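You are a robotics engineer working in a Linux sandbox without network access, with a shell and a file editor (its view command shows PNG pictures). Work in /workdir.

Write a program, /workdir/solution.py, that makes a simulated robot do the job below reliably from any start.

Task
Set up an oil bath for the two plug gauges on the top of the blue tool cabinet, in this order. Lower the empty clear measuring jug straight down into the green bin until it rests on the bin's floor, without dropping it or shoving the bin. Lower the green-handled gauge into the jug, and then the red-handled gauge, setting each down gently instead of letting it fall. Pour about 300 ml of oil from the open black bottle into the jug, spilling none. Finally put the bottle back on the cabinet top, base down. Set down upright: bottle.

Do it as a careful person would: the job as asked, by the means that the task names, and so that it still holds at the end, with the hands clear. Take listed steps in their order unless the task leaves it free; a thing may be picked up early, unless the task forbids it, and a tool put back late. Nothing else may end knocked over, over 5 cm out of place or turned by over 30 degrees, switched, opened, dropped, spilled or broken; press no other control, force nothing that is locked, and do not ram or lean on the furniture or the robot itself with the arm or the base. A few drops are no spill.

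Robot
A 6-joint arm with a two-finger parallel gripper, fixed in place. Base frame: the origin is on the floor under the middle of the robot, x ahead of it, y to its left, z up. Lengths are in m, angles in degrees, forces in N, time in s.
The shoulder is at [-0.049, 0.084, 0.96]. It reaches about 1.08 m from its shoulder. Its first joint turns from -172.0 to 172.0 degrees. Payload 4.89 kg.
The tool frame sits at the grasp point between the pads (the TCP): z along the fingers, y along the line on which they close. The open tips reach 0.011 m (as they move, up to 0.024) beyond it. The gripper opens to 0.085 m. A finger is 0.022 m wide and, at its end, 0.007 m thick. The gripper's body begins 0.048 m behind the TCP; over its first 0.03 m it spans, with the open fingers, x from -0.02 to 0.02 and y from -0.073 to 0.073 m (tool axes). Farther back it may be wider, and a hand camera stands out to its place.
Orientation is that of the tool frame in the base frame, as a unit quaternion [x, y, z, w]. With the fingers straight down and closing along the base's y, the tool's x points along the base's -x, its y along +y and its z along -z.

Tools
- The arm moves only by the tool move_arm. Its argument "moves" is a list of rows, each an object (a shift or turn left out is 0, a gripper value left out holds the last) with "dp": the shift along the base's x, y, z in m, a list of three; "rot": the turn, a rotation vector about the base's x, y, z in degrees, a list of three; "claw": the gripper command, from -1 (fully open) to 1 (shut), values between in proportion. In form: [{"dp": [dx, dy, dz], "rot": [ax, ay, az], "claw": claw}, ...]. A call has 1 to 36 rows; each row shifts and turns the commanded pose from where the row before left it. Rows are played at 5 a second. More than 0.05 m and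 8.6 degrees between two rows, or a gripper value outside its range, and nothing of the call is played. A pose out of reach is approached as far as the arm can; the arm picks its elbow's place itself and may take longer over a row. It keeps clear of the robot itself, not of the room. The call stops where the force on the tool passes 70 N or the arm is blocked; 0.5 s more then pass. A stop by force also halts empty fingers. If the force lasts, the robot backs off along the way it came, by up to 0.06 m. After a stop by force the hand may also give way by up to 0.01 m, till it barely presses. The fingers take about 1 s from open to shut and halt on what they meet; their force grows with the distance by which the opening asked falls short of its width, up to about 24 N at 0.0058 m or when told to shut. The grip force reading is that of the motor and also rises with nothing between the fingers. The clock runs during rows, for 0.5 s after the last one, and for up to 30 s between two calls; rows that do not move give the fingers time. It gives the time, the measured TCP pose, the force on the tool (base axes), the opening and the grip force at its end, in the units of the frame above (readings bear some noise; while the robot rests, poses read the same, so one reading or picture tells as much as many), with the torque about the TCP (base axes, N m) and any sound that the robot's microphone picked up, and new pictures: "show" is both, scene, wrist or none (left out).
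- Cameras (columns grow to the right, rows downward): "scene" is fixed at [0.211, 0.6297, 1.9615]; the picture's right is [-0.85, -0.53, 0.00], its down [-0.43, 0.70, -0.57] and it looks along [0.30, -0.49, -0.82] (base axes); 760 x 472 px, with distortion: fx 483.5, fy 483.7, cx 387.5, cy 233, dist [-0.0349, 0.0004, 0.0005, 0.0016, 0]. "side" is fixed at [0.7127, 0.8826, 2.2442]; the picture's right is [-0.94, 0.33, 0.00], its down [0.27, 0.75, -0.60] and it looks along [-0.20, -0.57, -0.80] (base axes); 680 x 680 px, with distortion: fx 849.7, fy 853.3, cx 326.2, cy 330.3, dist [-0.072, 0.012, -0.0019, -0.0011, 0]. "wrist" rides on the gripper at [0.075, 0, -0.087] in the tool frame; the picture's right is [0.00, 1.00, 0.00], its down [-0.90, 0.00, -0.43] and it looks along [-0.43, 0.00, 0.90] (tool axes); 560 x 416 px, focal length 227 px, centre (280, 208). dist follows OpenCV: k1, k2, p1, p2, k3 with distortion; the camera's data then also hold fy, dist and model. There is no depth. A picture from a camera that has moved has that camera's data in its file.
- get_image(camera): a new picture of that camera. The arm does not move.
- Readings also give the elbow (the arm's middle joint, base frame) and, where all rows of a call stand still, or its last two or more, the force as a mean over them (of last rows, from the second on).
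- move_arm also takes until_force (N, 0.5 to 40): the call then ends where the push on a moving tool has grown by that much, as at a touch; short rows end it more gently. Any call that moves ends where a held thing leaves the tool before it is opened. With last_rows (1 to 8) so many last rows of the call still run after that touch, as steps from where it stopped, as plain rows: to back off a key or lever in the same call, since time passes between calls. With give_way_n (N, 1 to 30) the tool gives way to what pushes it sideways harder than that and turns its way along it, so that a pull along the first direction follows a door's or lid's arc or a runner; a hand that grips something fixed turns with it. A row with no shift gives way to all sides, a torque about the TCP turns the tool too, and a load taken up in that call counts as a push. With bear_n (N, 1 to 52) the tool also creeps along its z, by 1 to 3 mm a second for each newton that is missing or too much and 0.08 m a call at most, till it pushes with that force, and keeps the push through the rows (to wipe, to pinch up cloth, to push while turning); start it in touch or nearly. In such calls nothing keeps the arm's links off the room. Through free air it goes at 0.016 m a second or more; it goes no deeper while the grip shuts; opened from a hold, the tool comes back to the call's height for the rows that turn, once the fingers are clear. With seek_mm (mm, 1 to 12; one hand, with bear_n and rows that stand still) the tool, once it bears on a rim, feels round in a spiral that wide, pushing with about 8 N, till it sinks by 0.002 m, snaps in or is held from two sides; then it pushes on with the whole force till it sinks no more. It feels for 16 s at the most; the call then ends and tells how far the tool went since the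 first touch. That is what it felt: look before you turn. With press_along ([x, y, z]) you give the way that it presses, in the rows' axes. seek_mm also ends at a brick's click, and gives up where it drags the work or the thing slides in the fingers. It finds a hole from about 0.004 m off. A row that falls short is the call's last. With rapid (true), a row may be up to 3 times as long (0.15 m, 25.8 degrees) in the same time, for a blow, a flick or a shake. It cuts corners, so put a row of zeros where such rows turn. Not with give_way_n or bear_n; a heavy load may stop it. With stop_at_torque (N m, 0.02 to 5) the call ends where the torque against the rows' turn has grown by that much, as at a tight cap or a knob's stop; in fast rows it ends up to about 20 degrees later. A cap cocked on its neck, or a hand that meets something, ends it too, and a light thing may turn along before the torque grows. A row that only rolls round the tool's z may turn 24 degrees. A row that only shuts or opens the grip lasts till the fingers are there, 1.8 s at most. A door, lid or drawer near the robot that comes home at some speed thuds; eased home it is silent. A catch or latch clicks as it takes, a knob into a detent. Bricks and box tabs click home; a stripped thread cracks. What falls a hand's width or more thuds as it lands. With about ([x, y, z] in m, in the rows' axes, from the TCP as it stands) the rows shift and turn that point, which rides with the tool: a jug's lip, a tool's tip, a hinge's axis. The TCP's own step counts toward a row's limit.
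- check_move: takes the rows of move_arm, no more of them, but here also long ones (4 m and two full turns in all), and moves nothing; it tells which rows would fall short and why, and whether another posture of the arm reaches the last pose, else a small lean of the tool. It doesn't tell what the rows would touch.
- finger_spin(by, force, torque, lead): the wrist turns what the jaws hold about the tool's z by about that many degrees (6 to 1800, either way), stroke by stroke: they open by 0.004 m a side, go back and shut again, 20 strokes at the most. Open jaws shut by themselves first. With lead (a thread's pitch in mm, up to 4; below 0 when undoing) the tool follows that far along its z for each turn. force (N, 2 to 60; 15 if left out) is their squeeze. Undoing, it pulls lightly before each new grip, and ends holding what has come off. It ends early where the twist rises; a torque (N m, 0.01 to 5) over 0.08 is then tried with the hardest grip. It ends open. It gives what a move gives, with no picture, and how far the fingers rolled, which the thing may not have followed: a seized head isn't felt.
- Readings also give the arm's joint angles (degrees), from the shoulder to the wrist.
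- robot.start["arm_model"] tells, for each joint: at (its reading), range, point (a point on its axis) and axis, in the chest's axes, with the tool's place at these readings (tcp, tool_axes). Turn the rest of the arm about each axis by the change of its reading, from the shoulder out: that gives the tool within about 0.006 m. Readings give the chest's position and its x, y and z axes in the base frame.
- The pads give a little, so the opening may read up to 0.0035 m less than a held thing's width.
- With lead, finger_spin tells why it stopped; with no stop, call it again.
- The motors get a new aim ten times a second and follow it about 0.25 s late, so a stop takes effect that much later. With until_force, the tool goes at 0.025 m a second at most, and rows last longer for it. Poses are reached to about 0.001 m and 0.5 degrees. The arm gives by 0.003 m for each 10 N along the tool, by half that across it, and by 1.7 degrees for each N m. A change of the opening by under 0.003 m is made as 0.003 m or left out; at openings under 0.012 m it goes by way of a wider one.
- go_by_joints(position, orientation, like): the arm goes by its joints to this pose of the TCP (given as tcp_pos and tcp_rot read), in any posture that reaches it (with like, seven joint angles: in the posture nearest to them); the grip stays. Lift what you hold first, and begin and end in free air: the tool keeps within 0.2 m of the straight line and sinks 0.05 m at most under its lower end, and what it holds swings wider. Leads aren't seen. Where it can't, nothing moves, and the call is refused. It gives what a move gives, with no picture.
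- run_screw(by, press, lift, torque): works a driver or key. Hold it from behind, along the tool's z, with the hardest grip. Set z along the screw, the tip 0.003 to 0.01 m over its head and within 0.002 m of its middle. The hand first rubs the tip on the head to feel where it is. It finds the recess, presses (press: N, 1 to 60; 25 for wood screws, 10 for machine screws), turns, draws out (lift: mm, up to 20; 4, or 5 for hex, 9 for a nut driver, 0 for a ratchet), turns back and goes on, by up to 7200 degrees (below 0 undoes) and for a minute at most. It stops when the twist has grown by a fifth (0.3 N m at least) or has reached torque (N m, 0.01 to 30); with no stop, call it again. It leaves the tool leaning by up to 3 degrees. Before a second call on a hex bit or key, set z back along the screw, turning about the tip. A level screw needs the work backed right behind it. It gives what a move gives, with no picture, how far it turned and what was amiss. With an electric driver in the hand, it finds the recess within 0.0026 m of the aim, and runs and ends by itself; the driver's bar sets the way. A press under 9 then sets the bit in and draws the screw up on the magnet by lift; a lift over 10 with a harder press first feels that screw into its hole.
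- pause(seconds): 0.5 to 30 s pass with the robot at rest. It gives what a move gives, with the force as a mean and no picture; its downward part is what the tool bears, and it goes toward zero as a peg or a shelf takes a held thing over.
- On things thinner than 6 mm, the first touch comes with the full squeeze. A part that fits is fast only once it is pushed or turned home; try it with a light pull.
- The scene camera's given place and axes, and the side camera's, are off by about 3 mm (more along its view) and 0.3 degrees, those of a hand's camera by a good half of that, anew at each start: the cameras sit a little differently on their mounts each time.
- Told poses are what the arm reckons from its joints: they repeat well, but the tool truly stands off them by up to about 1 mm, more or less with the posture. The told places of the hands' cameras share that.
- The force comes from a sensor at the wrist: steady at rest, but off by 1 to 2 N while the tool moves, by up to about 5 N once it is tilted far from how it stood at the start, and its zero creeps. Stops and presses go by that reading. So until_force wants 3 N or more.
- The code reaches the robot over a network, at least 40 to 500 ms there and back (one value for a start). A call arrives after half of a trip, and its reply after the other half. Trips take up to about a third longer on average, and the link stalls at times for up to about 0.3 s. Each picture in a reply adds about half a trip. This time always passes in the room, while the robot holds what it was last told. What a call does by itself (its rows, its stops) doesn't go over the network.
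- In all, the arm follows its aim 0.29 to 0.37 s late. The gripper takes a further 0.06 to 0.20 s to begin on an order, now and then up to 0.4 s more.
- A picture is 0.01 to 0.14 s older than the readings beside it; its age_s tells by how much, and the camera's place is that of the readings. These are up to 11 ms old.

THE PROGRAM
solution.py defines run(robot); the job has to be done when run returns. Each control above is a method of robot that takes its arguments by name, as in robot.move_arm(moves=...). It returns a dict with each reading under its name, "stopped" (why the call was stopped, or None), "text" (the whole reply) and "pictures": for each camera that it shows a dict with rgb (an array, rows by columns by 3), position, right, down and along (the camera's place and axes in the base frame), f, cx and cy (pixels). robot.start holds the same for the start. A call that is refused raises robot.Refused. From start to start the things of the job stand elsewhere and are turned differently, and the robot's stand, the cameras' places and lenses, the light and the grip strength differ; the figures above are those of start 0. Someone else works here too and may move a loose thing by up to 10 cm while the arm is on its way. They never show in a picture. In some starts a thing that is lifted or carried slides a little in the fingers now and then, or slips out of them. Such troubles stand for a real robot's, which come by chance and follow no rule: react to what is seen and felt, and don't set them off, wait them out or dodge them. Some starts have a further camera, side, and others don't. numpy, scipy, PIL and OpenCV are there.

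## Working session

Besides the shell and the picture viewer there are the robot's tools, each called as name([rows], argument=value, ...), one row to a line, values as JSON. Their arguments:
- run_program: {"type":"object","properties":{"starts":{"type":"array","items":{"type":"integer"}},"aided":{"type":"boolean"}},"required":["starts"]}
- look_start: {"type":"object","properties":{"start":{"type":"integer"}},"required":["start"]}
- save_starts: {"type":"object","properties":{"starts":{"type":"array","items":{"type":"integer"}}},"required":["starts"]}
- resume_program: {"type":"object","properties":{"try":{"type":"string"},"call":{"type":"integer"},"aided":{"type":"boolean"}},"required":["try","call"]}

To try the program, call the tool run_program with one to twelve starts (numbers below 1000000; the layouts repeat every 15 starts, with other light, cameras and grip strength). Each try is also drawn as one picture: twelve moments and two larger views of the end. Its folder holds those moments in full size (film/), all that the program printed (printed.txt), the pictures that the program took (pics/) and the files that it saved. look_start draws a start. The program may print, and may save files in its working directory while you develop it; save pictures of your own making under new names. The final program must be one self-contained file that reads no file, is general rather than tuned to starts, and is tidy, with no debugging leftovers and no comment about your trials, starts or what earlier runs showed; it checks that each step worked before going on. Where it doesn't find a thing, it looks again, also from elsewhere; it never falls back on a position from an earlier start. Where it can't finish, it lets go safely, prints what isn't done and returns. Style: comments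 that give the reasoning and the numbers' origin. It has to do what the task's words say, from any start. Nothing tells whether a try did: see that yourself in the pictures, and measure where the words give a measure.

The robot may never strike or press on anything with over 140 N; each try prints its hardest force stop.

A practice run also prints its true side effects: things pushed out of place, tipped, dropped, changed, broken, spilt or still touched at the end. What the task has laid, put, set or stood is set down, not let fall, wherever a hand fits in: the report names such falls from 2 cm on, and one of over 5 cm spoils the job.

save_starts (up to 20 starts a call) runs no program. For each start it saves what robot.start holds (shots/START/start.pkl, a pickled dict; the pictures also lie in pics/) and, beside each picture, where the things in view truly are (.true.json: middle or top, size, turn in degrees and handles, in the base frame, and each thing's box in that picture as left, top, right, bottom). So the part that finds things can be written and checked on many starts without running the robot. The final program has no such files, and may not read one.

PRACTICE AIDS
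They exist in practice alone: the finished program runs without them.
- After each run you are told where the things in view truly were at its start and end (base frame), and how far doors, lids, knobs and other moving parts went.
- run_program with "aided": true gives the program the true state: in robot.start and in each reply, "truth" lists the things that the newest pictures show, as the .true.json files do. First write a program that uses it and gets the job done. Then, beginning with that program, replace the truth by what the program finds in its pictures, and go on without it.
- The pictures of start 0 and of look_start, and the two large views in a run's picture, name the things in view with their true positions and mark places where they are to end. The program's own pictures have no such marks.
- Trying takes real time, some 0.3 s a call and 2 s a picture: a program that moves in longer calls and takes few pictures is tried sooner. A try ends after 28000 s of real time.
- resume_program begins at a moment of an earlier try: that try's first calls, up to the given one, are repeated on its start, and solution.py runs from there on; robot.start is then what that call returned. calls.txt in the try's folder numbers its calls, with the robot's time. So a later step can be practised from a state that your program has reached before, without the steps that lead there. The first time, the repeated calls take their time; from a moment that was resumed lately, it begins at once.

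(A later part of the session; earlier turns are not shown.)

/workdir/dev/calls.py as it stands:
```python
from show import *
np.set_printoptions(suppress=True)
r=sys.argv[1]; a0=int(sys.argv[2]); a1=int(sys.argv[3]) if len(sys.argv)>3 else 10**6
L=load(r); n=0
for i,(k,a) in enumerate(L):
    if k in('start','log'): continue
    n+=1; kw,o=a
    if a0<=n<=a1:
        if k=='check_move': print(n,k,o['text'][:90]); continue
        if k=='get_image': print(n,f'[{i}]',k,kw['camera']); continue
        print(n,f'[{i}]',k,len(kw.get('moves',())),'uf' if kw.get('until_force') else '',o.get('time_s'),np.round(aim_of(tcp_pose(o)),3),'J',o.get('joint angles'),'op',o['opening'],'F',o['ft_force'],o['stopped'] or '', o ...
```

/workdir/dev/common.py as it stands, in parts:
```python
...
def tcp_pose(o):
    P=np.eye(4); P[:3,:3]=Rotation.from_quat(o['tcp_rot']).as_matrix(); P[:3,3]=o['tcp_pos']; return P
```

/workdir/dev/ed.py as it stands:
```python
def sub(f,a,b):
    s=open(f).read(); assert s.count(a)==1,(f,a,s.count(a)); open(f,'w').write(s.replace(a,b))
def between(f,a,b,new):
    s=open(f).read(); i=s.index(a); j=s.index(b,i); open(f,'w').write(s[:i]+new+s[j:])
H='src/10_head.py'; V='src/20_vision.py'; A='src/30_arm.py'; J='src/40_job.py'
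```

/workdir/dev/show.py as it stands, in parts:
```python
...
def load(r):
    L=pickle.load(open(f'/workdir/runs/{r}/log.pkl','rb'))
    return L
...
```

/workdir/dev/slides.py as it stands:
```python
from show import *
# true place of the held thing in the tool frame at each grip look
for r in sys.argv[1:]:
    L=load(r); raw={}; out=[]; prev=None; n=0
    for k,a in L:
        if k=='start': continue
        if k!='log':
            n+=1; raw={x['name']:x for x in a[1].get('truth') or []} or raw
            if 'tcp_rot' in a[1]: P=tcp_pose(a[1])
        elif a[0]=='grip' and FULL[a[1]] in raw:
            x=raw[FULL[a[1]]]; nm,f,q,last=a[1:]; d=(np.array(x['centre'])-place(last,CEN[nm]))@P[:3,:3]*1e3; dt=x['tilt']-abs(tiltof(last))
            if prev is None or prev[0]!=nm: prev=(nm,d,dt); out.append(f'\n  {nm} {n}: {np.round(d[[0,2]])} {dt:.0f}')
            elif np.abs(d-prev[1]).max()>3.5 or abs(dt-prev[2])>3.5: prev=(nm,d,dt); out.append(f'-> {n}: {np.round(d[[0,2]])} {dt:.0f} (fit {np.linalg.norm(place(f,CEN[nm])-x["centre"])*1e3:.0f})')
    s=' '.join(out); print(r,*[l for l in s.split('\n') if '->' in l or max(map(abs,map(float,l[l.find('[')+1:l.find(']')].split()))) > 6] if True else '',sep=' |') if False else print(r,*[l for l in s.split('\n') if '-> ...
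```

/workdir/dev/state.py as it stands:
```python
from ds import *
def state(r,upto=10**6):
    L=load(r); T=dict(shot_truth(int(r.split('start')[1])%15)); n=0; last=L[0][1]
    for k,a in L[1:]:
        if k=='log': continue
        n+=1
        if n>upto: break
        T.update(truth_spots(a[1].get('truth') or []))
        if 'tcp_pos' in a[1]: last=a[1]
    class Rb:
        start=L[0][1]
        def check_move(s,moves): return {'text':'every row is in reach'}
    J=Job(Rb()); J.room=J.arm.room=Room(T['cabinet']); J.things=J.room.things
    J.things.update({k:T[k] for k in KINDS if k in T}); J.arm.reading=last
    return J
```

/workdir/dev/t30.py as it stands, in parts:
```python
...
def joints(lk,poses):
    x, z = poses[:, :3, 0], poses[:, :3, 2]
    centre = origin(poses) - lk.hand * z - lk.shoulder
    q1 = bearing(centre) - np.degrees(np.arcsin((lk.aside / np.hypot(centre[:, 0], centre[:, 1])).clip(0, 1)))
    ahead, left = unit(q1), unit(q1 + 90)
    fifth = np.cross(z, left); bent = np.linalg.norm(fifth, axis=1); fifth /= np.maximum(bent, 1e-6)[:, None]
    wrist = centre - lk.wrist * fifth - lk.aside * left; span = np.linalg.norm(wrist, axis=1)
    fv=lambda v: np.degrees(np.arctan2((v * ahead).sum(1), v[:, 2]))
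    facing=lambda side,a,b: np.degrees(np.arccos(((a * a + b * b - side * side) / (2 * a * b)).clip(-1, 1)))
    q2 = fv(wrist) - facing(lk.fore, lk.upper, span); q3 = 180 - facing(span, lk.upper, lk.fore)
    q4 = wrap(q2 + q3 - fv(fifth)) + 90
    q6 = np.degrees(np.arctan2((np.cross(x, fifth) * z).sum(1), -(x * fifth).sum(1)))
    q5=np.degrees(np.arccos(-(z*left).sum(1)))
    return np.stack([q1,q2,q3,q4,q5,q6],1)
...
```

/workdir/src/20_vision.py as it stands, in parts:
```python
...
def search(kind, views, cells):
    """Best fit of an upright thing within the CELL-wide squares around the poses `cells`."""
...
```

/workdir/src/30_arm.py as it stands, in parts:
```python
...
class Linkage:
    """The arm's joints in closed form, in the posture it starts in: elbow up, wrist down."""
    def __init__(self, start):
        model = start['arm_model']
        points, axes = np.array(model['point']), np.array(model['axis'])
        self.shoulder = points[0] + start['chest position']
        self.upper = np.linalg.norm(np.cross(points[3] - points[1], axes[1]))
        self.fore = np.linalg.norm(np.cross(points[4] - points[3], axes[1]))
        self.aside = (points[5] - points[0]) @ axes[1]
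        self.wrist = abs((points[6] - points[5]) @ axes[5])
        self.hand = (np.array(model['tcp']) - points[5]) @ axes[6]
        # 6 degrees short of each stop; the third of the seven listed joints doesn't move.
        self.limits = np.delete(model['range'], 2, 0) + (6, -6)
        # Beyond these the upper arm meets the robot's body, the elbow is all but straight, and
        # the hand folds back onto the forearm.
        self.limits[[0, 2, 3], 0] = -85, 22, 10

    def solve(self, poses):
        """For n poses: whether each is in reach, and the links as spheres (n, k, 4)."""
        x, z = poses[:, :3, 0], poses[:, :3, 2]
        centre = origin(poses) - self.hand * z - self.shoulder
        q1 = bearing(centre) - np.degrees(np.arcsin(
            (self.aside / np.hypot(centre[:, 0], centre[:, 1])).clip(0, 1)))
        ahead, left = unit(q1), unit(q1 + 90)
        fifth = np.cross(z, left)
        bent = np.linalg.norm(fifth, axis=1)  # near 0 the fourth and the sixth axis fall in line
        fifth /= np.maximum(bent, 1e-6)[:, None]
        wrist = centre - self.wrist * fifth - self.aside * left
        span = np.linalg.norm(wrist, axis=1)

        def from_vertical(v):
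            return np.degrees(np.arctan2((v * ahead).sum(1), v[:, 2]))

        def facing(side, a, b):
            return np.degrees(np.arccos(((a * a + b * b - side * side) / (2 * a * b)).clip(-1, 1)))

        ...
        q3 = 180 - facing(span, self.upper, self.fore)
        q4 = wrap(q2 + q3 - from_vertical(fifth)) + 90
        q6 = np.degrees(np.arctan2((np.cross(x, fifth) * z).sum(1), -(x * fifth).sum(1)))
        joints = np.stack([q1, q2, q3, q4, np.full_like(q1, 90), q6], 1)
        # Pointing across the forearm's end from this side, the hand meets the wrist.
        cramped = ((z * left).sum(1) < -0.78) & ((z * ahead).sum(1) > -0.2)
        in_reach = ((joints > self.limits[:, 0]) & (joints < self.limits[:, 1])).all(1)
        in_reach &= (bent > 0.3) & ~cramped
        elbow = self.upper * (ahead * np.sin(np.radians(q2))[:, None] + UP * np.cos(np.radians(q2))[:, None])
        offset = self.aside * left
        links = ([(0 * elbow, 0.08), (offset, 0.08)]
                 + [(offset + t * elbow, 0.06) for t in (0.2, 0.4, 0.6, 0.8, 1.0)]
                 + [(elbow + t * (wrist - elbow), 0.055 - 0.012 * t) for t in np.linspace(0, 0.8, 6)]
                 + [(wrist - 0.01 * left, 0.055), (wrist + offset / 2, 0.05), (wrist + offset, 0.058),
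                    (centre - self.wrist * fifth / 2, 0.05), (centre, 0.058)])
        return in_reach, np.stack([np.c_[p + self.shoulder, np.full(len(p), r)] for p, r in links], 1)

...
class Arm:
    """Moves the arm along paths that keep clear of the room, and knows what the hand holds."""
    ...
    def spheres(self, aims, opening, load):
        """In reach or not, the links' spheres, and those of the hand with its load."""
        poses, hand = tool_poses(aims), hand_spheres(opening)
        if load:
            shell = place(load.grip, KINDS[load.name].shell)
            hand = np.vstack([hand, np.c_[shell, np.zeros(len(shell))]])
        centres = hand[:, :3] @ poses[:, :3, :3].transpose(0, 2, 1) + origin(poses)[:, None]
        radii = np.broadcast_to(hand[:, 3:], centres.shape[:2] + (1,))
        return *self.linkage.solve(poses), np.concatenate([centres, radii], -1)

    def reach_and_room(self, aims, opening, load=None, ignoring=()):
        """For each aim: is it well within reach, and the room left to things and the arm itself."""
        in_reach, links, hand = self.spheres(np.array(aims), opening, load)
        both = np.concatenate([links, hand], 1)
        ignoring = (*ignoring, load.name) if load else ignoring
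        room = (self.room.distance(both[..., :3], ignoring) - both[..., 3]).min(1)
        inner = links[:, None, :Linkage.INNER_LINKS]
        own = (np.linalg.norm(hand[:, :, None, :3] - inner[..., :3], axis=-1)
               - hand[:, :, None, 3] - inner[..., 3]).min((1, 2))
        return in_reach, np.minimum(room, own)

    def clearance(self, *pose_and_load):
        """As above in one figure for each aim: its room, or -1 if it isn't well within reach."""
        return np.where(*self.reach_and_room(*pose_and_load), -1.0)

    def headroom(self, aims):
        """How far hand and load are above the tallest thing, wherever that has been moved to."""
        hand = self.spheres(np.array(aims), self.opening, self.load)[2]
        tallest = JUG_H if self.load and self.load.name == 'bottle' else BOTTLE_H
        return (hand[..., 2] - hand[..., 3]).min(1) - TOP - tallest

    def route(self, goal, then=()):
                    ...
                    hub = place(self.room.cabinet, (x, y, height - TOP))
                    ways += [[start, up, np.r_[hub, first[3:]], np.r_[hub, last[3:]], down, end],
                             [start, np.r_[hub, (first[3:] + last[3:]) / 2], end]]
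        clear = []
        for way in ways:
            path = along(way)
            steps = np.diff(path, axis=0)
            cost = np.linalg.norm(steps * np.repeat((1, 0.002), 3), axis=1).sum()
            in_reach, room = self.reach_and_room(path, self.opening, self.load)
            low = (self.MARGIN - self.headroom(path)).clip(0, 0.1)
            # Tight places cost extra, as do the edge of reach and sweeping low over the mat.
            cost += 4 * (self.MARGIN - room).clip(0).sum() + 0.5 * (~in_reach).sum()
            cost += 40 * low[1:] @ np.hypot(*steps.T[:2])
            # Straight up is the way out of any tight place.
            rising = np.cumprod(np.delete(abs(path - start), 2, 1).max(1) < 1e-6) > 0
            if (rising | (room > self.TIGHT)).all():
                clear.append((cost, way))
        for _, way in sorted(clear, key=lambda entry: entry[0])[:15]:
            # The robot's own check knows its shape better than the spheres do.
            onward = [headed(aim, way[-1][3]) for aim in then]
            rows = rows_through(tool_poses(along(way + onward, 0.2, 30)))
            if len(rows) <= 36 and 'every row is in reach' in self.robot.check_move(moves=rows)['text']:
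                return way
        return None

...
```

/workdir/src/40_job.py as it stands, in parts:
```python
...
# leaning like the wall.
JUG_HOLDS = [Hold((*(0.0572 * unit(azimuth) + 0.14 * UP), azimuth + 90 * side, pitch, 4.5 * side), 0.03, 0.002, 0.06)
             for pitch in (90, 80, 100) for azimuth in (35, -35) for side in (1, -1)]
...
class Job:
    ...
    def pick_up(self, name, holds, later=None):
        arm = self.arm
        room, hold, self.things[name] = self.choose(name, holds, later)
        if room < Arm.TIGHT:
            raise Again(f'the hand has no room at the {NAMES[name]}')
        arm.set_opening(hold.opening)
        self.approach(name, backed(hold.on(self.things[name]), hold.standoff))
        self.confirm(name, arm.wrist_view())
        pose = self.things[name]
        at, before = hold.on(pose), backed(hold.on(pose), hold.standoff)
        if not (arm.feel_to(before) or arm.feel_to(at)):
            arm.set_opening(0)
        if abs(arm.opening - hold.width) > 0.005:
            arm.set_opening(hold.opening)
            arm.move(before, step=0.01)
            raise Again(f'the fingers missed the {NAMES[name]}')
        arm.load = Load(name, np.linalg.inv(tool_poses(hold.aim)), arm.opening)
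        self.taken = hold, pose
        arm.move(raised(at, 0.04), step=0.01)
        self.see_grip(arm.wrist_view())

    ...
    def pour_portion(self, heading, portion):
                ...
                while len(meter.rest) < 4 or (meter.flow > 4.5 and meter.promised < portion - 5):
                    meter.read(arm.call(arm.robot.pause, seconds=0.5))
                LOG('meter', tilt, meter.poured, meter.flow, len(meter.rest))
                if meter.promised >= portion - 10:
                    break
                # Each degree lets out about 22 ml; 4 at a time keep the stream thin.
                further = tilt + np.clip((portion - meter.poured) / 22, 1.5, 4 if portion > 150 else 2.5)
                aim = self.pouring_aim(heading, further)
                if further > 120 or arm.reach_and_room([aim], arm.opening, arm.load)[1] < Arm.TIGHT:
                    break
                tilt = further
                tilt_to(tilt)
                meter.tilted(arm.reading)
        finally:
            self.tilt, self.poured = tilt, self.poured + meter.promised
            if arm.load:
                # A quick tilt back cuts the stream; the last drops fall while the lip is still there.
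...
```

run_program(starts=[14,7,12,2], aided=true)

```text
start 14: the program ran to its end; ended at 454 s after 375 calls; force stops 0; side effects: oil bottle tipped; oil bottle was dropped, not set down; picture: runs/021_start14/film.png
truly, at the start (base frame, m): measuring jug middle [0.173, 0.535, 1.032], turned 135.0 degrees; parts bin middle [0.535, 0.427, 1.022], turned -43.0 degrees; green plug gauge middle [0.447, 0.741, 1.008], turned 45.0 degrees; red plug gauge middle [0.52, 0.702, 1.008], turned -117.0 degrees; motor oil bottle middle [0.336, 0.463, 1.071], turned -46.0 degrees; tool cabinet top top [0.423, 0.522, 0.96], turned -45.0 degrees
truly, at the end (base frame, m): measuring jug middle [0.54, 0.426, 1.036], turned -130.0 degrees; parts bin middle [0.535, 0.427, 1.022], turned -43.0 degrees; green plug gauge middle [0.531, 0.453, 1.016], turned 137.0 degrees; red plug gauge middle [0.569, 0.416, 1.016], turned 165.0 degrees; motor oil bottle middle [0.557, 0.479, 1.173], turned 81.0 degrees; tool cabinet top top [0.423, 0.522, 0.96], turned -45.0 degrees; ink pad middle [0.456, 0.612, 0.968], turned -45.0 degrees; box of panel pins middle [0.71, 0.015, 1.398], turned -40.0 degrees; lid middle [0.57, 0.641, 0.971], turned -45.0 degrees; top tool cabinet drawer middle [0.35, 0.45, 0.863], slid to 0.0 (shut 0.0, open 0.375)
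truly, parts that move: top tool cabinet drawer slides from 0 (shut) to 375 (open) mm: 0 at the start, 0 to 0 on the way, 0 at the end; second tool cabinet drawer slides from 0 (shut) to 375 (open) mm: 0 at the start, 0 to 0 on the way, 0 at the end; third tool cabinet drawer slides from 0 (shut) to 375 (open) mm: 0 at the start, 0 to 0 on the way, 0 at the end
lowering the red gauge into the jug: the red gauge is not where it was; trying again
putting the bottle back: no clear way was found for the oil bottle; trying again
putting the bottle back: no clear way was found for the oil bottle; trying again
putting the bottle back: no clear way was found for the oil bottle; trying again
putting the bottle back: no clear way was found for the oil bottle; trying again
putting the bottle back: no clear way was found for the oil bottle; trying again
Not done: putting the bottle back; checking the oil

start 7: the program ran to its end; ended at 501 s after 353 calls; force stops 0; side effects: none; picture: runs/021_start7/film.png
truly, at the start (base frame, m): measuring jug middle [0.505, 0.328, 1.032], turned 155.0 degrees; parts bin middle [0.587, -0.133, 1.022], turned -88.0 degrees; green plug gauge middle [0.732, 0.171, 1.008], turned -43.0 degrees; red plug gauge middle [0.716, 0.31, 1.008], turned -171.0 degrees; motor oil bottle middle [0.491, 0.047, 1.071], turned 143.0 degrees; tool cabinet top top [0.618, 0.07, 0.96], turned -90.0 degrees
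truly, at the end (base frame, m): measuring jug middle [0.587, -0.135, 1.036], turned -178.0 degrees; parts bin middle [0.587, -0.133, 1.022], turned -88.0 degrees; green plug gauge middle [0.601, -0.114, 1.016], turned 50.0 degrees; red plug gauge middle [0.601, -0.156, 1.016], turned 98.0 degrees; motor oil bottle middle [0.507, 0.216, 1.071], turned 164.0 degrees; tool cabinet top top [0.618, 0.07, 0.96], turned -90.0 degrees; ink pad middle [0.68, 0.077, 0.968], turned -90.0 degrees; rubber stamp middle [0.68, 0.217, 0.999], turned -90.0 degrees; lid middle [0.78, 0.017, 0.971], turned -90.0 degrees; top tool cabinet drawer middle [0.516, 0.07, 0.863], slid to 0.0 (shut 0.0, open 0.375)
truly, parts that move: top tool cabinet drawer slides from 0 (shut) to 375 (open) mm: 0 at the start, 0 to 0 on the way, 0 at the end; second tool cabinet drawer slides from 0 (shut) to 375 (open) mm: 0 at the start, 0 to 0 on the way, 0 at the end; third tool cabinet drawer slides from 0 (shut) to 375 (open) mm: 0 at the start, 0 to 0 on the way, 0 at the end
pouring the oil: the hand has no room at the oil bottle; trying again
Oil weighed out: 286 ml; by its level: 260 ml
Done, with about 286 ml of oil in the jug.

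start 12: the program ran to its end; ended at 392 s after 270 calls; force stops 0; side effects: none; picture: runs/021_start12/film.png
truly, at the start (base frame, m): measuring jug middle [0.466, 0.281, 1.032], turned 3.0 degrees; parts bin middle [0.472, -0.13, 1.022], turned 94.0 degrees; green plug gauge middle [0.584, 0.385, 1.008], turned -71.0 degrees; red plug gauge middle [0.705, 0.366, 1.008], turned 177.0 degrees; motor oil bottle middle [0.431, 0.04, 1.071], turned 60.0 degrees; tool cabinet top top [0.568, 0.07, 0.96], turned -90.0 degrees
truly, at the end (base frame, m): measuring jug middle [0.467, -0.126, 1.036], turned 5.0 degrees; parts bin middle [0.472, -0.13, 1.022], turned 94.0 degrees; green plug gauge middle [0.458, -0.105, 1.016], turned 9.0 degrees; red plug gauge middle [0.449, -0.146, 1.016], turned 75.0 degrees; motor oil bottle middle [0.432, 0.041, 1.071], turned 60.0 degrees; tool cabinet top top [0.568, 0.07, 0.96], turned -90.0 degrees; ink pad middle [0.658, 0.11, 0.968], turned -90.0 degrees; rubber stamp middle [0.658, 0.25, 0.999], turned -90.0 degrees; top tool cabinet drawer middle [0.466, 0.07, 0.863], slid to 0.0 (shut 0.0, open 0.375); lid middle [0.758, 0.05, 0.971], turned -90.0 degrees
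truly, parts that move: top tool cabinet drawer slides from 0 (shut) to 375 (open) mm: 0 at the start, 0 to 0 on the way, 0 at the end; second tool cabinet drawer slides from 0 (shut) to 375 (open) mm: 0 at the start, 0 to 0 on the way, 0 at the end; third tool cabinet drawer slides from 0 (shut) to 375 (open) mm: 0 at the start, 0 to 0 on the way, 0 at the end
Oil weighed out: 330 ml; by its level: 308 ml
Done, with about 330 ml of oil in the jug.

start 2: the program ran to its end; ended at 491 s after 320 calls; force stops 0; side effects: none; picture: runs/021_start2/film.png
truly, at the start (base frame, m): measuring jug middle [0.531, 0.264, 1.032], turned 99.0 degrees; parts bin middle [0.651, -0.133, 1.022], turned 98.0 degrees; green plug gauge middle [0.804, 0.262, 1.008], turned 69.0 degrees; red plug gauge middle [0.853, 0.323, 1.008], turned 64.0 degrees; motor oil bottle middle [0.555, 0.09, 1.071], turned 134.0 degrees; tool cabinet top top [0.668, 0.07, 0.96], turned -90.0 degrees
truly, at the end (base frame, m): measuring jug middle [0.65, -0.133, 1.036], turned 8.0 degrees; parts bin middle [0.651, -0.133, 1.022], turned 98.0 degrees; green plug gauge middle [0.638, -0.156, 1.016], turned -14.0 degrees; red plug gauge middle [0.634, -0.11, 1.016], turned 159.0 degrees; motor oil bottle middle [0.525, 0.011, 1.071], turned 149.0 degrees; tool cabinet top top [0.668, 0.07, 0.96], turned -90.0 degrees; ink pad middle [0.73, 0.072, 0.968], turned -90.0 degrees; rubber stamp middle [0.73, 0.212, 0.999], turned -90.0 degrees; lid middle [0.83, 0.012, 0.971], turned -90.0 degrees; top tool cabinet drawer middle [0.566, 0.07, 0.863], slid to 0.0 (shut 0.0, open 0.375)
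truly, parts that move: top tool cabinet drawer slides from 0 (shut) to 375 (open) mm: 0 at the start, 0 to 0 on the way, 0 at the end; second tool cabinet drawer slides from 0 (shut) to 375 (open) mm: 0 at the start, 0 to 0 on the way, 0 at the end; third tool cabinet drawer slides from 0 (shut) to 375 (open) mm: 0 at the start, 0 to 0 on the way, 0 at the end
Oil weighed out: 312 ml; by its level: 284 ml
Done, with about 312 ml of oil in the jug.
```

```bash
cd /workdir && python dev/slides.py 021_start14 021_start7 021_start12 021_start2 | cut -c1-400; python dev/show.py mwplt 021_start14 021_start7 021_start12 021_start2 | grep -v ' 0.0 0.0 4' | cut -c1-130; python dev/calls.py 021_start14 20 34 | cut -c1-170
```

```text
021_start14 |  bottle 150: [-2. -4.] -0 -> 166: [-3. -4.] -4 (fit 4)
021_start7 |  bottle 133: [-1.  0.] -0 -> 137: [-6.  5.] -3 (fit 3) -> 171: [-2.  2.] -0 (fit 5) -> 175: [-7.  6.] -3 (fit 6) -> 201: [1. 0.] -0 (fit 3)
021_start12
021_start2 |  bottle 139: [-1.  1.] -0 -> 143: [-5.  6.] -3 (fit 1) -> 166: [0. 0.] -0 (fit 3)
== 021_start14
38 67.2 touch jug True [-0.0003 -0.0006  0.0003  0.0611 -0.0734 -0.0609] [-0.1, -0.1, 0.0]
77 135.3 touch green True [ 0.0001  0.0002  0.     -0.0552  0.0421 -0.0809] [-0.1, -0.3, -2.9]
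125 210.3 touch red True [ 0.0003 -0.0006 -0.0013  0.2273 -0.2152  0.2259] [0.7, -0.3, -2.1]
163 276.9 weigh 963.8 22.7
206 329.1 meter 72.0 22.6 2.4 4
214 338.3 meter 76.0 126.2 2.7 7
220 345.1 meter 79.8 194.3 3.9 5
225 350.7 meter 81.3 225.0 1.9 4
234 367.9 weigh 708.6 22.9
234 367.9 poured 255.2
267 409.2 meter 83.5 29.6 3.7 4
272 414.8 meter 85.0 61.0 3.7 4
281 431.4 weigh 658.1 22.7
281 431.4 poured 305.7
== 021_start7
42 69.3 touch jug True [ 0.0004 -0.0005  0.0012  0.2688 -0.2195 -0.0403] [0.2, 0.7, -0.9]
75 125.4 touch green True [ 0.     -0.0002 -0.004  -0.0947  0.2969  0.0352] [-0.5, 1.1, -1.3]
106 176.5 touch red True [-0.0002  0.0001  0.0004 -0.0802 -0.0511 -0.1307] [-0.3, 0.1, -1.8]
142 218.8 touch bottle True [-0.0001 -0.0008 -0.0001 -0.0771  0.0213 -0.0352] [-0.5, 0.4, -5.2]
180 259.8 touch bottle True [-0.0002  0.0002 -0.0019  0.0588  0.3958  0.1416] [0.0, 0.1, -5.7]
215 326.0 weigh 818.5 19.8
258 374.0 meter 72.0 14.6 1.2 4
263 379.3 meter 76.0 29.2 1.9 4
269 385.8 meter 80.0 100.2 3.1 5
276 393.2 meter 84.0 190.6 4.0 6
281 398.2 meter 85.5 222.8 4.1 4
290 414.4 weigh 593.8 19.9
290 414.4 poured 224.7
318 446.9 meter 87.5 23.4 4.2 4
323 452.0 meter 89.9 64.7 6.2 4
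332 467.7 weigh 532.6 20.1
332 467.7 poured 286.0
341 480.1 touch bottle True [ 0.0001  0.     -0.0011  0.3614 -0.2113  0.0161] [-1.2, 0.8, -4.0]
353 500.8 level 0.049 0.2916 286.0
353 500.8 level 0.046 0.4474 286.0
== 021_start12
38 63.0 touch jug True [ 0.0004 -0.0001  0.0026  0.2102 -0.0463 -0.2375] [-0.5, 0.0, -2.0]
71 119.6 touch green True [ 0.     -0.0001  0.0015  0.0262 -0.12    0.0596] [-0.3, -0.2, -1.8]
102 171.3 touch red True [-0.0003 -0.0004  0.0004 -0.0251 -0.1978 -0.148 ] [0.1, 0.1, -2.8]
133 220.3 weigh 799.3 21.7
181 274.9 meter 76.0 14.2 3.1 4
188 282.6 meter 80.0 89.5 3.2 6
194 289.2 meter 84.0 178.0 4.4 5
199 294.5 meter 85.5 216.4 5.4 4
208 310.9 weigh 566.9 21.7
208 310.9 poured 232.4
231 339.0 meter 85.0 12.7 1.2 4
236 344.5 meter 87.5 49.6 3.1 4
241 349.7 meter 89.0 89.4 5.2 4
250 365.8 weigh 468.8 21.9
250 365.8 poured 330.4
259 377.3 touch bottle True [ 0.0003  0.     -0.0011 -0.0662 -0.1798  0.0626] [-0.1, -1.3, -8.4]
270 392.2 level 0.054 0.2988 330.4
270 392.2 level 0.053 0.4208 330.4
== 021_start2
38 67.3 touch jug True [-0.0004  0.     -0.0004 -0.2945  0.0899 -0.0333] [-0.3, 0.2, 0.6]
75 130.1 touch green True [-0.0003 -0.0001 -0.0005 -0.1203  0.061   0.1919] [-0.5, -0.6, -2.8]
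112 194.1 touch red True [-0.0001 -0.      0.0001  0.1174 -0.126  -0.0756] [0.1, 0.4, -2.0]
148 241.6 touch bottle True [-0.      0.0003  0.0005 -0.159   0.0241 -0.0292] [-0.3, 0.7, -5.3]
178 295.3 weigh 707.0 19.7
238 366.8 meter 84.0 73.7 3.0 6
244 373.7 meter 88.0 149.0 3.8 5
249 379.2 meter 90.8 206.8 5.3 4
258 396.4 weigh 480.3 19.8
258 396.4 poured 226.7
286 432.6 meter 92.8 43.7 3.7 4
291 438.2 meter 94.3 86.0 3.4 4
300 456.1 weigh 394.8 19.7
300 456.1 poured 312.2
309 471.6 touch bottle True [ 0.0007 -0.0008 -0.0022  0.151  -0.2956  0.2147] [-0.2, -1.4, -5.8]
320 491.0 level 0.05 0.2678 312.2
320 491.0 level 0.051 0.417 312.2
20 [23] move_arm 14 uf 32.4 [  0.124   0.538   1.159 256.513  90.031   4.402] J [71.0, 4.9, 0.0, 82.7, 88.1, 94.4, -5.6] op 0.0295 F [0.0, -0.1, 0.3]  
21 [24] get_image wrist
22 [26] move_arm 1 uf 34.1 [  0.124   0.538   1.16  256.513  90.031   4.402] J [71.0, 4.9, 0.0, 82.6, 87.9, 94.4, -5.6] op 0.0295 F [-0.1, -0.1, 0.2]  
23 [27] move_arm 13 uf 37.5 [  0.128   0.537   1.1   256.997  90.012   4.404] J [70.5, 5.1, 0.0, 91.2, 96.8, 94.4, -6.5] op 0.0295 F [0.0, 0.2, 0.3]  
24 [28] move_arm 2  39.3 [  0.128   0.538   1.1   256.997  90.012   4.404] J [70.5, 5.1, 0.0, 91.2, 96.8, 94.3, -6.5] op 0.0035 F [0.1, 0.1, 0.2]  
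25 [29] move_arm 5  41.2 [  0.128   0.537   1.14  256.997  90.012   4.404] J [70.4, 4.7, 0.0, 85.8, 91.0, 94.4, -6.6] op 0.0035 F [0.8, -0.2, -2.0]  
26 [30] get_image wrist
27 check_move every row is in reach
28 [33] move_arm 19  46.7 [  0.449   0.433   1.363 254.8    89.866   4.514] J [36.3, 20.7, 0.0, 31.2, 54.6, 93.6, -38.7] op 0.0035 F [0.1, -0.2, -1.8]  
29 [34] get_image wrist
30 check_move every row is in reach
31 [38] move_arm 19  52.3 [ 0.537  0.381  1.259 -8.069 88.019  4.505] J [24.9, 14.1, 0.0, 58.0, 76.2, 87.3, -146.9] op 0.0035 F [0.4, -0.3, -1.4]  
32 [39] get_image scene
33 [42] get_image wrist
34 [45] move_arm 1 uf 56.1 [ 0.537  0.381  1.26  -7.793 89.747  4.727] J [24.4, 14.8, 0.0, 56.5, 74.1, 86.1, -147.8] op 0.0035 F [0.0, -0.3, -2.0]  
```

```bash
cd /workdir && python dev/calls.py 021_start14 250 | grep -v pause| uniq -f1 | cut -c1-190 | awk '!/check_move/ || c++<16'; python dev/show.py g 021_start14 | cut -c1-150
```

```text
253 [332] move_arm 1  393.3 [  0.51    0.308   1.195  75.291 102.519  -0.06 ] J [24.5, 11.6, 0.0, 68.2, 71.8, 99.7, 129.9] op 0.0573 F [0.5, 0.3, -6.7]  
258 [338] move_arm 1  399.0 [  0.51    0.308   1.199  75.269 104.245  -0.04 ] J [25.1, 12.6, 0.0, 66.3, 69.6, 100.9, 130.7] op 0.0573 F [0.4, -0.5, -6.0]  
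263 [344] move_arm 1  404.6 [  0.511   0.309   1.198  74.733 106.89   -0.131] J [25.9, 14.2, 0.0, 64.5, 67.4, 102.6, 132.5] op 0.0573 F [0.4, -0.9, -5.6]  
268 [350] move_arm 1  410.2 [  0.511   0.31    1.197  75.352 107.967   0.069] J [26.3, 14.8, 0.0, 63.8, 66.5, 103.4, 132.4] op 0.0573 F [0.5, -0.9, -5.3]  
273 [356] move_arm 2  416.0 [ 0.51   0.306  1.198 74.866 95.802 -0.035] J [22.2, 8.1, 0.0, 72.4, 77.0, 94.7, 127.5] op 0.0573 F [0.6, -0.3, -5.9]  
275 [358] move_arm 20  423.4 [ 0.521  0.347  1.255 74.639 43.461  0.062] J [5.9, -7.4, 0.0, 96.8, 110.2, 47.4, 119.4] op 0.0573 F [0.9, 2.0, -6.9]  
276 [359] move_arm 7  425.7 [ 0.531  0.38   1.256 75.354 22.694 -0.304] J [4.2, -4.7, 0.0, 108.9, 142.0, 29.2, 131.3] op 0.0573 F [1.2, 2.2, -7.2]  
282 check_move would fall short: row 4, 5, 6, 7, 8, 9, 10 (row 4: joint 6 at its end (1 is at the shoulde
284 check_move would fall short: row 4, 5, 6, 7, 8, 9, 10, 11 (row 4: joint 6 at its end (1 is at the sho
287 check_move would fall short: row 2, 3, 4, 5, 6, 7 (row 2: joint 6 at its end (1 is at the shoulder); 
291 check_move would fall short: row 4, 5, 6, 7, 8, 9, 10, 11 (row 4: joint 6 at its end (1 is at the sho
293 check_move would fall short: row 2, 3, 4, 5, 6, 7 (row 2: joint 6 at its end (1 is at the shoulder); 
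295 check_move would fall short: row 3, 4, 5, 6, 7, 8 (row 3: joint 6 at its end (1 is at the shoulder); 
296 check_move would fall short: row 2, 3, 4, 5, 6, 7 (row 2: joint 6 at its end (1 is at the shoulder); 
297 check_move would fall short: row 4, 5, 6, 7, 8, 9, 10 (row 4: joint 6 at its end (1 is at the shoulde
299 check_move would fall short: row 4, 5, 6, 7, 8, 9, 10, 11 (row 4: joint 6 at its end (1 is at the sho
302 check_move would fall short: row 2, 3, 4, 5, 6, 7 (row 2: joint 6 at its end (1 is at the shoulder); 
306 check_move would fall short: row 4, 5, 6, 7, 8, 9, 10, 11 (row 4: joint 6 at its end (1 is at the sho
308 check_move would fall short: row 2, 3, 4, 5, 6, 7 (row 2: joint 6 at its end (1 is at the shoulder); 
310 check_move would fall short: row 3, 4, 5, 6, 7, 8 (row 3: joint 6 at its end (1 is at the shoulder); 
311 check_move would fall short: row 2, 3, 4, 5, 6, 7 (row 2: joint 6 at its end (1 is at the shoulder); 
312 check_move would fall short: row 4, 5, 6, 7, 8, 9, 10 (row 4: joint 6 at its end (1 is at the shoulde
314 check_move would fall short: row 4, 5, 6, 7, 8, 9, 10, 11 (row 4: joint 6 at its end (1 is at the sho
372 [457] move_arm 36 uf 448.9 [ 0.531  0.381  1.21  75.354 22.694 -0.304] J [4.2, -2.6, 0.0, 113.8, 149.1, 29.3, 131.5] op 0.0573 F [1.0, 2.9, -6.5] stopped in row 12: the force on the tool
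373 [458] move_arm 2  450.9 [ 0.531  0.38   1.212 75.354 22.694 -0.304] J [4.2, -2.7, 0.0, 113.8, 148.9, 29.3, 131.3] op 0.0853 F [1.0, 2.3, -1.4]  
374 [459] move_arm 6  452.9 [ 0.516  0.328  1.234 75.354 22.694 -0.304] J [-3.2, -10.7, 0.0, 114.5, 129.3, 25.3, 117.6] op 0.0853 F [1.3, 2.6, -1.0]  
375 [460] move_arm 1  453.9 [ 0.516  0.328  1.234 75.354 22.694 -0.304] J [-3.2, -10.7, 0.0, 114.4, 129.3, 25.4, 117.6] op 0.0853 F [1.3, 2.6, -1.1]  
== 021_start14
26 [30] grip jug 0.24 tilt -1.2 nominal -0.1 d [1. 2. 0.] true 0 [0. 4. 0.]
29 [34] grip jug 0.18 tilt -0.5 nominal 0.1 d [0. 0. 0.] true 0 [1. 1. 0.]
33 [42] grip jug 0.23 tilt 1.1 nominal 1.1 d [ 0.  0. -1.] true 2 [-0. -0. -1.]
36 [47] grip jug 0.31 tilt -0.7 nominal -0.1 d [-1.  0.  0.] true 0 [-2.  0.  0.]
65 [84] grip green 0.34 tilt 0.9 nominal -0.1 d [1. 1. 0.] true 1 [ 1.  0. -1.]
68 [88] grip green 0.33 tilt 0.9 nominal -0.1 d [1. 1. 0.] true 1 [ 1.  1. -1.]
72 [97] grip green 0.38 tilt -1.1 nominal -1.1 d [0. 0. 0.] true 2 [ 1. -1. -1.]
75 [102] grip green 0.25 tilt 0.0 nominal 0.0 d [ 0. -0.  1.] true 1 [-0. -0.  0.]
113 [147] grip red 0.38 tilt -1.2 nominal -0.2 d [-0. -0. -1.] true 0 [ 0. -0. -1.]
116 [151] grip red 0.53 tilt -0.1 nominal -0.1 d [-1. -1. -0.] true 0 [-0. -1.  0.]
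120 [161] grip red 0.54 tilt 0.8 nominal -0.2 d [ 0. -0. -1.] true 0 [ 1. -1. -1.]
123 [166] grip red 0.35 tilt -1.9 nominal -0.9 d [-0.  0. -2.] true 1 [ 1. -1. -2.]
150 [204] grip bottle 0.56 tilt -0.9 nominal 0.1 d [-0.  0. -3.] true 0 [ 3. -3. -2.]
154 [209] grip bottle 0.57 tilt 22.0 nominal 25.0 d [ 1. -3. -2.] true 22 [ 0.  1. -4.]
166 [226] grip bottle 0.52 tilt 42.8 nominal 46.8 d [-1. -3. -1.] true 43 [ 1.  1. -4.]
237 [312] grip bottle 0.45 tilt 44.8 nominal 47.8 d [-1. -5. -1.] true 44 [-1. -1. -4.]
```

```bash
cd /workdir && cat > /tmp/e3.py <<'E'
import sys; sys.path.insert(0,'dev')
from ed import *
between(A,"        # 6 degrees short of each stop","    def solve(",'''        self.limits = np.delete(model['range'], 2, 0)  # the third of the seven listed doesn't move
        # Sooner than at the stops, the upper arm meets the robot's body, the elbow is all but
        # straight, the hand folds back onto the forearm, and the wrist's axes fall in line.
        self.limits[[0, 2, 3], 0] = -95, 12, 0
        self.limits[4] = 12, 168

''')
sub(A,'"""For n poses: whether each is in reach, and the links as spheres (n, k, 4)."""','"""For n poses: how far the joints are from their limits, and the links as spheres (n, k, 4)."""')
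sub(A,'''        bent = np.linalg.norm(fifth, axis=1)  # near 0 the fourth and the sixth axis fall in line
        fifth /= np.maximum(bent, 1e-6)[:, None]
''','''        fifth /= np.linalg.norm(fifth, axis=1, keepdims=True) + 1e-9
''')
between(A,"        q6 = np.degrees(","        elbow = self.upper",'''        q5 = np.degrees(np.arccos((z * left).sum(1).clip(-1, 1)))
        q6 = np.degrees(np.arctan2((np.cross(x, fifth) * z).sum(1), -(x * fifth).sum(1)))
        joints = np.stack([q1, q2, q3, q4, q5, q6], 1)
        # Pointing across the forearm's end from the far side, the hand meets the wrist.
        cramped = np.maximum(np.interp(q4, (60, 100, 160), (168, 152, 142)) - q5, q4 - 190)
        slack = np.c_[joints - self.limits[:, 0], self.limits[:, 1] - joints, cramped].min(1)
''')
sub(A,"        return in_reach, np.stack([np.c_[p","        return slack, np.stack([np.c_[p")
sub(A,'"""In reach or not, the links\' spheres,','"""The joints\' slack, the links\' spheres,')
between(A,"    def reach_and_room(","        both = np.concatenate",'''    def clearance(self, aims, opening, load=None, ignoring=()):
        """For each aim, the room left to things, to the arm itself and to the joints' limits."""
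        slack, links, hand = self.spheres(np.array(aims), opening, load)
''')
between(A,"        return in_reach, np.minimum(room, own)","    def headroom(",'''        return np.min([room, own, 0.002 * slack], 0)  # a degree counts as 2 mm

''')
between(A,"            in_reach, room = self.reach_and_room(path","                clear.append(",'''            room = self.clearance(path, self.opening, self.load)
            low = (self.MARGIN - self.headroom(path)).clip(0, 0.1)
            # Tight places cost extra, as does sweeping low over the mat.
            cost += 4 * (self.MARGIN - room).clip(0).sum() + 40 * low[1:] @ np.hypot(*steps.T[:2])
            # The way out of a tight place is straight up, or one that gets no tighter.
            leaving = (np.delete(abs(path - start), 2, 1).max(1) < 1e-6) | (np.diff(room, prepend=-1) > 0)
            if ((np.cumprod(leaving) > 0) | (room > self.TIGHT)).all():
''')
sub(J,"arm.reach_and_room([aim], arm.opening, arm.load)[1] < Arm.TIGHT","arm.clearance([aim], arm.opening, arm.load) < Arm.TIGHT")
sub(J,"0.03, 0.002, 0.06)","0.03, 0.0035, 0.06)")
sub(J,"        if abs(arm.opening - hold.width) > 0.005:","        if abs(arm.opening - hold.width) > min(0.005, hold.width / 2):")
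E
python /tmp/e3.py; python dev/t7.py; cat > dev/t35.py <<'E'
# does the model agree with the robot's check_move verdicts in the logs?
from state import *
import re
from t30 import joints
ok=[];bad=[]
for r in sorted(os.listdir('runs')):
    if r[:3] not in sys.argv[1:]: continue
    L=load(r); last=L[0][1]; lk=Linkage(last)
    for k,a in L[1:]:
        if k=='log': continue
        if k=='check_move':
            m=re.search(r'\(row (\d+): ([^;(]*)',a[1]['text']); P=tcp_pose(last); ps=[P]
            for row in a[0]['moves'][:int(m[1]) if m else 99]:
                for _ in range(8):
                    P=P.copy(); P[:3,3]+=np.array(row['dp'])/8; P[:3,:3]=Rotation.from_rotvec(np.array(row['rot'])/8,degrees=True).as_matrix()@P[:3,:3]; ps.append(P)
            s=lk.solve(np.array(ps))[0]; q=joints(lk,np.array(ps))[s.argmin()]
            (bad if m else ok).append((round(s.min(),1),r,m[2][:20] if m else '',tuple(np.round(q).astype(int).tolist())))
        elif 'tcp_pos' in a[1]: last=a[1]
print(len(ok),len(bad)); [print('ok',*x) for x in sorted(set(ok))[:10]]; [print('bad',*x) for x in sorted(set(bad))[-16:]]
E
python dev/t35.py 020 021
```

```text
0 | [ 0.56 -0.11] | bottle 0.014 [0.5 0.1] h-23 | pour 255 | 1.0
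1 | [ 0.59 -0.13] | bottle 0.026 [0.45 0.16] h-75 | pour 0 | 0.6
2 | [ 0.64 -0.14] | bottle -0.018 [0.56 0.09] h134 | 0.1
3 | [ 0.61 -0.15] | bottle -0.022 [ 0.65 -0.03] h1 | 0.1
4 | [ 0.64 -0.13] | bottle 0.024 [0.47 0.18] h193 | pour 255 | 0.6
5 | [ 0.57 -0.2 ] | bottle 0.036 [0.46 0.09] h199 | pour 0 | 0.6
6 | [ 0.67 -0.2 ] | bottle 0.008 [ 0.47 -0.09] h-41 | 0.1
7 | [ 0.6  -0.13] | bottle -0.007 [0.49 0.05] h-37 | 0.1
8 | [ 0.57 -0.21] | bottle 0.003 [ 0.53 -0.04] h-9 | 0.1
9 | [ 0.71 -0.11] | bottle 0.019 [0.49 0.16] h199 | pour 15 | 0.6
10 | [ 0.6  -0.09] | bottle -0.002 [0.51 0.07] h-0 | 0.1
11 | [ 0.55 -0.13] | bottle 0.019 [0.44 0.1 ] h156 | pour 0 | 0.6
12 | [ 0.46 -0.13] | bottle 0.011 [0.43 0.04] h240 | pour 255 | 0.6
13 | [ 0.66 -0.05] | bottle 0.006 [0.45 0.02] h-85 | 0.1
14 | [0.55 0.44] | bottle 0.017 [0.34 0.46] h-46 | pour 315 | 0.9
450 419
ok -10.8 020_start11  (-106, -14, 97, 14, 104, 5)
ok -10.6 020_start11  (-106, -14, 97, 14, 104, 5)
ok -6.1 020_start2  (34, -5, 115, 160, 32, -144)
ok -3.5 020_start10  (-98, -19, 100, 13, 110, 8)
ok -3.5 020_start2  (33, -6, 114, 153, 33, -140)
ok -3.1 020_start10  (-98, -19, 100, 13, 110, 8)
ok -1.2 020_start2  (25, -12, 123, 165, 37, -151)
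ok -0.5 020_start6  (14, -23, 130, 162, 38, -152)
ok -0.1 020_start6  (15, -23, 126, 149, 36, -143)
ok 1.0 020_start5  (-94, -4, 89, 17, 114, 10)
bad -2.7 020_start3 joint 6 at its end  (-25, -42, 127, 137, 87, -178)
bad -2.7 020_start3 joint 6 at its end  (-25, -39, 113, 125, 87, -178)
bad -2.7 020_start6 joint 6 at its end  (-22, -37, 124, 139, 87, -178)
bad -2.7 020_start6 joint 6 at its end  (-22, -37, 134, 149, 87, -178)
bad -2.7 020_start6 joint 6 at its end  (-22, -35, 112, 128, 87, -178)
bad -2.5 020_start6 joint 6 at its end  (-27, -39, 125, 138, 93, 178)
bad -2.5 020_start6 joint 6 at its end  (-27, -38, 135, 148, 93, 178)
bad -2.5 020_start6 joint 6 at its end  (-27, -37, 112, 127, 93, 178)
bad -1.8 020_start12 the arm would meet t (-97, -14, 92, 8, 90, 1)
bad -1.5 020_start6 the arm would meet t (15, -23, 126, 149, 35, -141)
bad -1.2 020_start3 joint 6 at its end  (-35, -51, 131, 132, 95, 176)
bad -1.2 020_start3 joint 6 at its end  (-35, -50, 124, 126, 95, 176)
bad -1.2 020_start3 joint 6 at its end  (-35, -47, 114, 120, 95, 176)
bad 4.1 020_start2 the arm would meet t (-90, -8, 79, 4, 118, 11)
bad 6.3 021_start7 the arm would meet t (37, -19, 125, 166, 44, -158)
bad 7.6 021_start7 the arm would meet t (37, -21, 113, 152, 44, -158)
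```

```bash
cd /workdir && ls -t dev/*.py | head -40 | tr '\n' ' '; grep -l "_run" dev/*.py; cat dev/lev.py; for f in $(grep -l "def _run" dev/*.py | xargs ls -t | head -2); do echo "## $f"; cat $f; done
```

```text
dev/t35.py dev/t7.py dev/t34.py dev/t33.py dev/t32.py dev/t31.py dev/mkjug.py dev/t30.py dev/t24.py dev/slides.py dev/path.py dev/t23.py dev/t22.py dev/x10.py dev/t21.py dev/lev.py dev/t20.py dev/t19.py dev/t18.py dev/t17.py dev/x9.py dev/t16.py dev/t15.py dev/show.py dev/t14.py dev/calls.py dev/ed.py dev/ov.py dev/ds.py dev/state.py dev/t13.py dev/t12.py dev/tq.py dev/inhand.py dev/t8.py dev/t11.py dev/t10.py dev/t9.py dev/ov2.py dev/x8.py dev/wrap.py
dev/x10.py
dev/x8.py
dev/x9.py
from show import *
def lastviews(r,k=2):
    L=load(r); ce=[a[1] for kk,a in L if kk=='log' and a[0]=='camera'][0]; out=[]; P=None; T={}
    for kk,a in L:
        if kk in('log','start'):
            if kk=='log' and a[0]=='sight' and a[1]=='jug': jug=max(a[2],a[3],key=lambda f:f['total'])['pose']
            continue
        if 'tcp_rot' in a[1]: P=tcp_pose(a[1])
        if kk=='get_image' and 'wrist' in a[1]['pictures']: out.append((a[1],P))
    res=[]
    for o,P in out[-k:]:
        p=pic(o); p['position']=np.array(p['position'])-P[:3,:3]@ce; res.append((p,View(p)))
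    return res,jug
if __name__=='__main__':
  rows=[]
  for r in sys.argv[1:]:
    vs,jug=lastviews(r); out=[]
    for p,v in vs:
        a0=bearing(origin(jug)-v.eye)
        zs=np.arange(.09,-.001,-.0004); an=a0+np.arange(90,-90,-.6)
        rr=(.046+.085*(zs-.0025))
        pts=origin(jug)+unit(an)[None]*rr[:,None,None]+zs[:,None,None]*UP
        im=cv2.remap(p['rgb'],v.project(pts),None,cv2.INTER_CUBIC)[...,::-1].copy()
        im=np.clip((im.astype(float)-20)*1.5,0,255).astype(np.uint8)
        for z in range(0,91,10):
            y=int((.09-z/1e3)/.0004); cv2.line(im,(0,y),(15,y),(255,255,0),1); cv2.putText(im,str(z),(17,y+4),0,.4,(255,255,0),1)
        c=v.project(place(jug,(0,0,.09))).astype(int); crop=cv2.getRectSubPix(p['rgb'],(170,170),tuple(map(float,c)))
        out+=[cv2.resize(crop[...,::-1],(im.shape[0],)*2,interpolation=cv2.INTER_CUBIC),im]
    rows.append(np.hstack(out))
  cv2.imwrite('dev/m.png',cv2.resize(np.vstack(rows),None,fx=1.3,fy=1.3))
## dev/x10.py

def _run(robot):
    job = Job(robot); arm = job.arm
    arm.set_opening(0.085); arm.calibrate_camera()
    job.room = arm.room = Room(upright((0.618, 0.12, TOP), 0)); job.things = job.room.things
    jug = job.things['jug'] = upright(np.array((0.474, 0.375, TOP)) - 0.015 * unit(110), 110)
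    job.things['bottle'] = upright((0.475, 0.182, TOP), 15)
    for k, p in dict(green=(.804, .239), red=(.789, .37), stamp=(.658, .3)).items(): job.things[k] = upright((*p, TOP), 0)
    print(job.oil_seen())
    # gauges into the oil, to see whether the level rises
    job.things['bin'] = upright((0.65, -0.129, TOP), -6)
    for name in ('green', 'red'):
        job.find(name); job.pick_up(name, GAUGE_HOLDS); job.find('jug')
        job.set_down([s for r, s in job.roomiest(job.taken[0], job.gauge_spots(name), name, 'jug')], JUG_H + 0.025, 'jug', release=0.027)
        print(job.oil_seen())
## dev/x9.py

def _run(robot):
    job = Job(robot); arm = job.arm
    job.survey()
    def weigh(tag):
        for k in range(4):
            arm.move(raised(arm.aim, 0.004 * (-1) ** k))
            r = arm.call(robot.pause, seconds=0.5)
            T = arm.pose[:3, :3].T
            print(tag, np.round(r['mean force'], 2), round((T @ r['torque'])[1] + .142 * (T @ r['ft_force'])[0], 4), np.round(arm.aim[4], 1))
    job.take_bottle(); weigh('before')
    job.pour(); weigh('after')
    job.bottle_back(); arm.move(raised(arm.aim, 0.004)); job.oil_seen()
    jug = job.things['jug']; n = 0
    for heading in range(-90, 150, 15):
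        for pitch in (-5,):
            aim = np.array([0, 0, 0, heading, pitch], float)
            aim[:3] = place(jug, (0, 0, 0.07)) - place(tool_poses(aim), np.array((0.075, 0, -0.087)) + 0.24 * np.array((-0.2, 0, 1)))
            aim[2] += 0.03
            if arm.clearance([aim], arm.opening)[0] > 0.015:
                way = arm.route(aim)
                if way:
                    arm.move(*way); arm.wrist_view(); n += 1; print('side', heading)
    print(job.meter.poured)
```

```bash
cd /workdir && cat runs/018_start4/printed.txt runs/019_start4/printed.txt; ls runs/018_start4/pics | tail -8; cat dev/t22.py dev/t20.py | head -50
```

```text
side -180 50 0.2
side -150 60 0.2
side -120 50 0.2
side -90 50 0.24
side -60 20 0.2
side -60 50 0.24
side -30 50 0.24
side 0 10 0.2
side 0 50 0.2
side 60 60 0.3
side 90 50 0.3
side 120 60 0.3
side 150 50 0.2
311.3057324840767
349.12420382165635
379.31034482758656
219_wrist.json
219_wrist.png
222_wrist.json
222_wrist.png
225_wrist.json
225_wrist.png
228_wrist.json
228_wrist.png
from state import *
for r in ('015_start4','014_start0','014_start1'):
    L=load(r); ce=[a[1] for kk,a in L if kk=='log' and a[0]=='camera'][0]; n=0; out=[]
    for k,a in L:
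        if k in('log','start'): continue
        n+=1
        if 'tcp_rot' in a[1]: last=a[1]
        if k=='get_image' and 'wrist' in a[1]['pictures'] and abs(last['opening']-.057)<.003 and aim_of(tcp_pose(last))[4]>55:
            J=state(r,n); P=tcp_pose(last); p=pic(a[1]); p['position']=np.array(p['position'])-P[:3,:3]@ce
            v=View(p,[place(P,b) for b in hand_bodies(.057)]+[place(P@np.linalg.inv(tool_poses(BODY_HOLDS[0].aim)),pc*(1.05,1.1,1)) for pc in BOTTLE_PIECES])
            s=''
            for nm in('bin','jug'):
                K=KINDS[nm]; same=refine(K.model,[v],J.things[nm],.003,0); o=search(K,[v],cells_near(J.things[nm],2,2))
                s+=' %s %.2f/%.2f r%.2f d%.0f/%.0f'%(nm,same.quality,o.quality,o.total/same.total,apart(same.pose,J.things[nm])*1e3,apart(o.pose,J.things[nm])*1e3)
            out.append(p['rgb']); print(r,round(aim_of(P)[4]-20),s)
cv2.imwrite('dev/m.png',np.hstack([out[0],out[-1]])[...,::-1])
from show import *
for r in sys.argv[1:]:
    L=load(r); print(r); rest=[]; on=False
    for k,a in L:
        if k in('log','start','check_move','get_image'):
            if k=='log' and a[0]=='meter' and a[2]>0: print('   meter',np.round(a[1:],1))
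            continue
        o=a[1]; P=tcp_pose(o); aim=aim_of(P)
        if k=='pause': rest.append((o['time_s'],o['mean force'][2]/N_PER_ML,a[0]['seconds'],o['ft_force'][2]/N_PER_ML))
        else:
            if rest and rest[-1][1]-rest[0][1]>4 or rest and rest[0][2]>1: 
                t,m,_,f=np.array(rest).T; print('  move ends %.2f (%.2f after last)'%(last,last-prev),'F0 %.0f'%(f0-m[0]),np.round(t-last,2),np.round(m-m[0],1),np.round(f-m[0]))
            if rest: prev=rest[-1][0]
            rest=[]; last=o['time_s']; f0=o['ft_force'][2]/N_PER_ML
            if abs(o['opening']-.057)<.004 and abs(aim[4]-20)<8:
                T=P[:3,:3].T; print('  up z %.3f p %.1f Ts %.3f Fz %.1f'%(aim[2],aim[4],(T@o['torque'])[1]+.142*(T@o['ft_force'])[0],o['ft_force'][2]))
```

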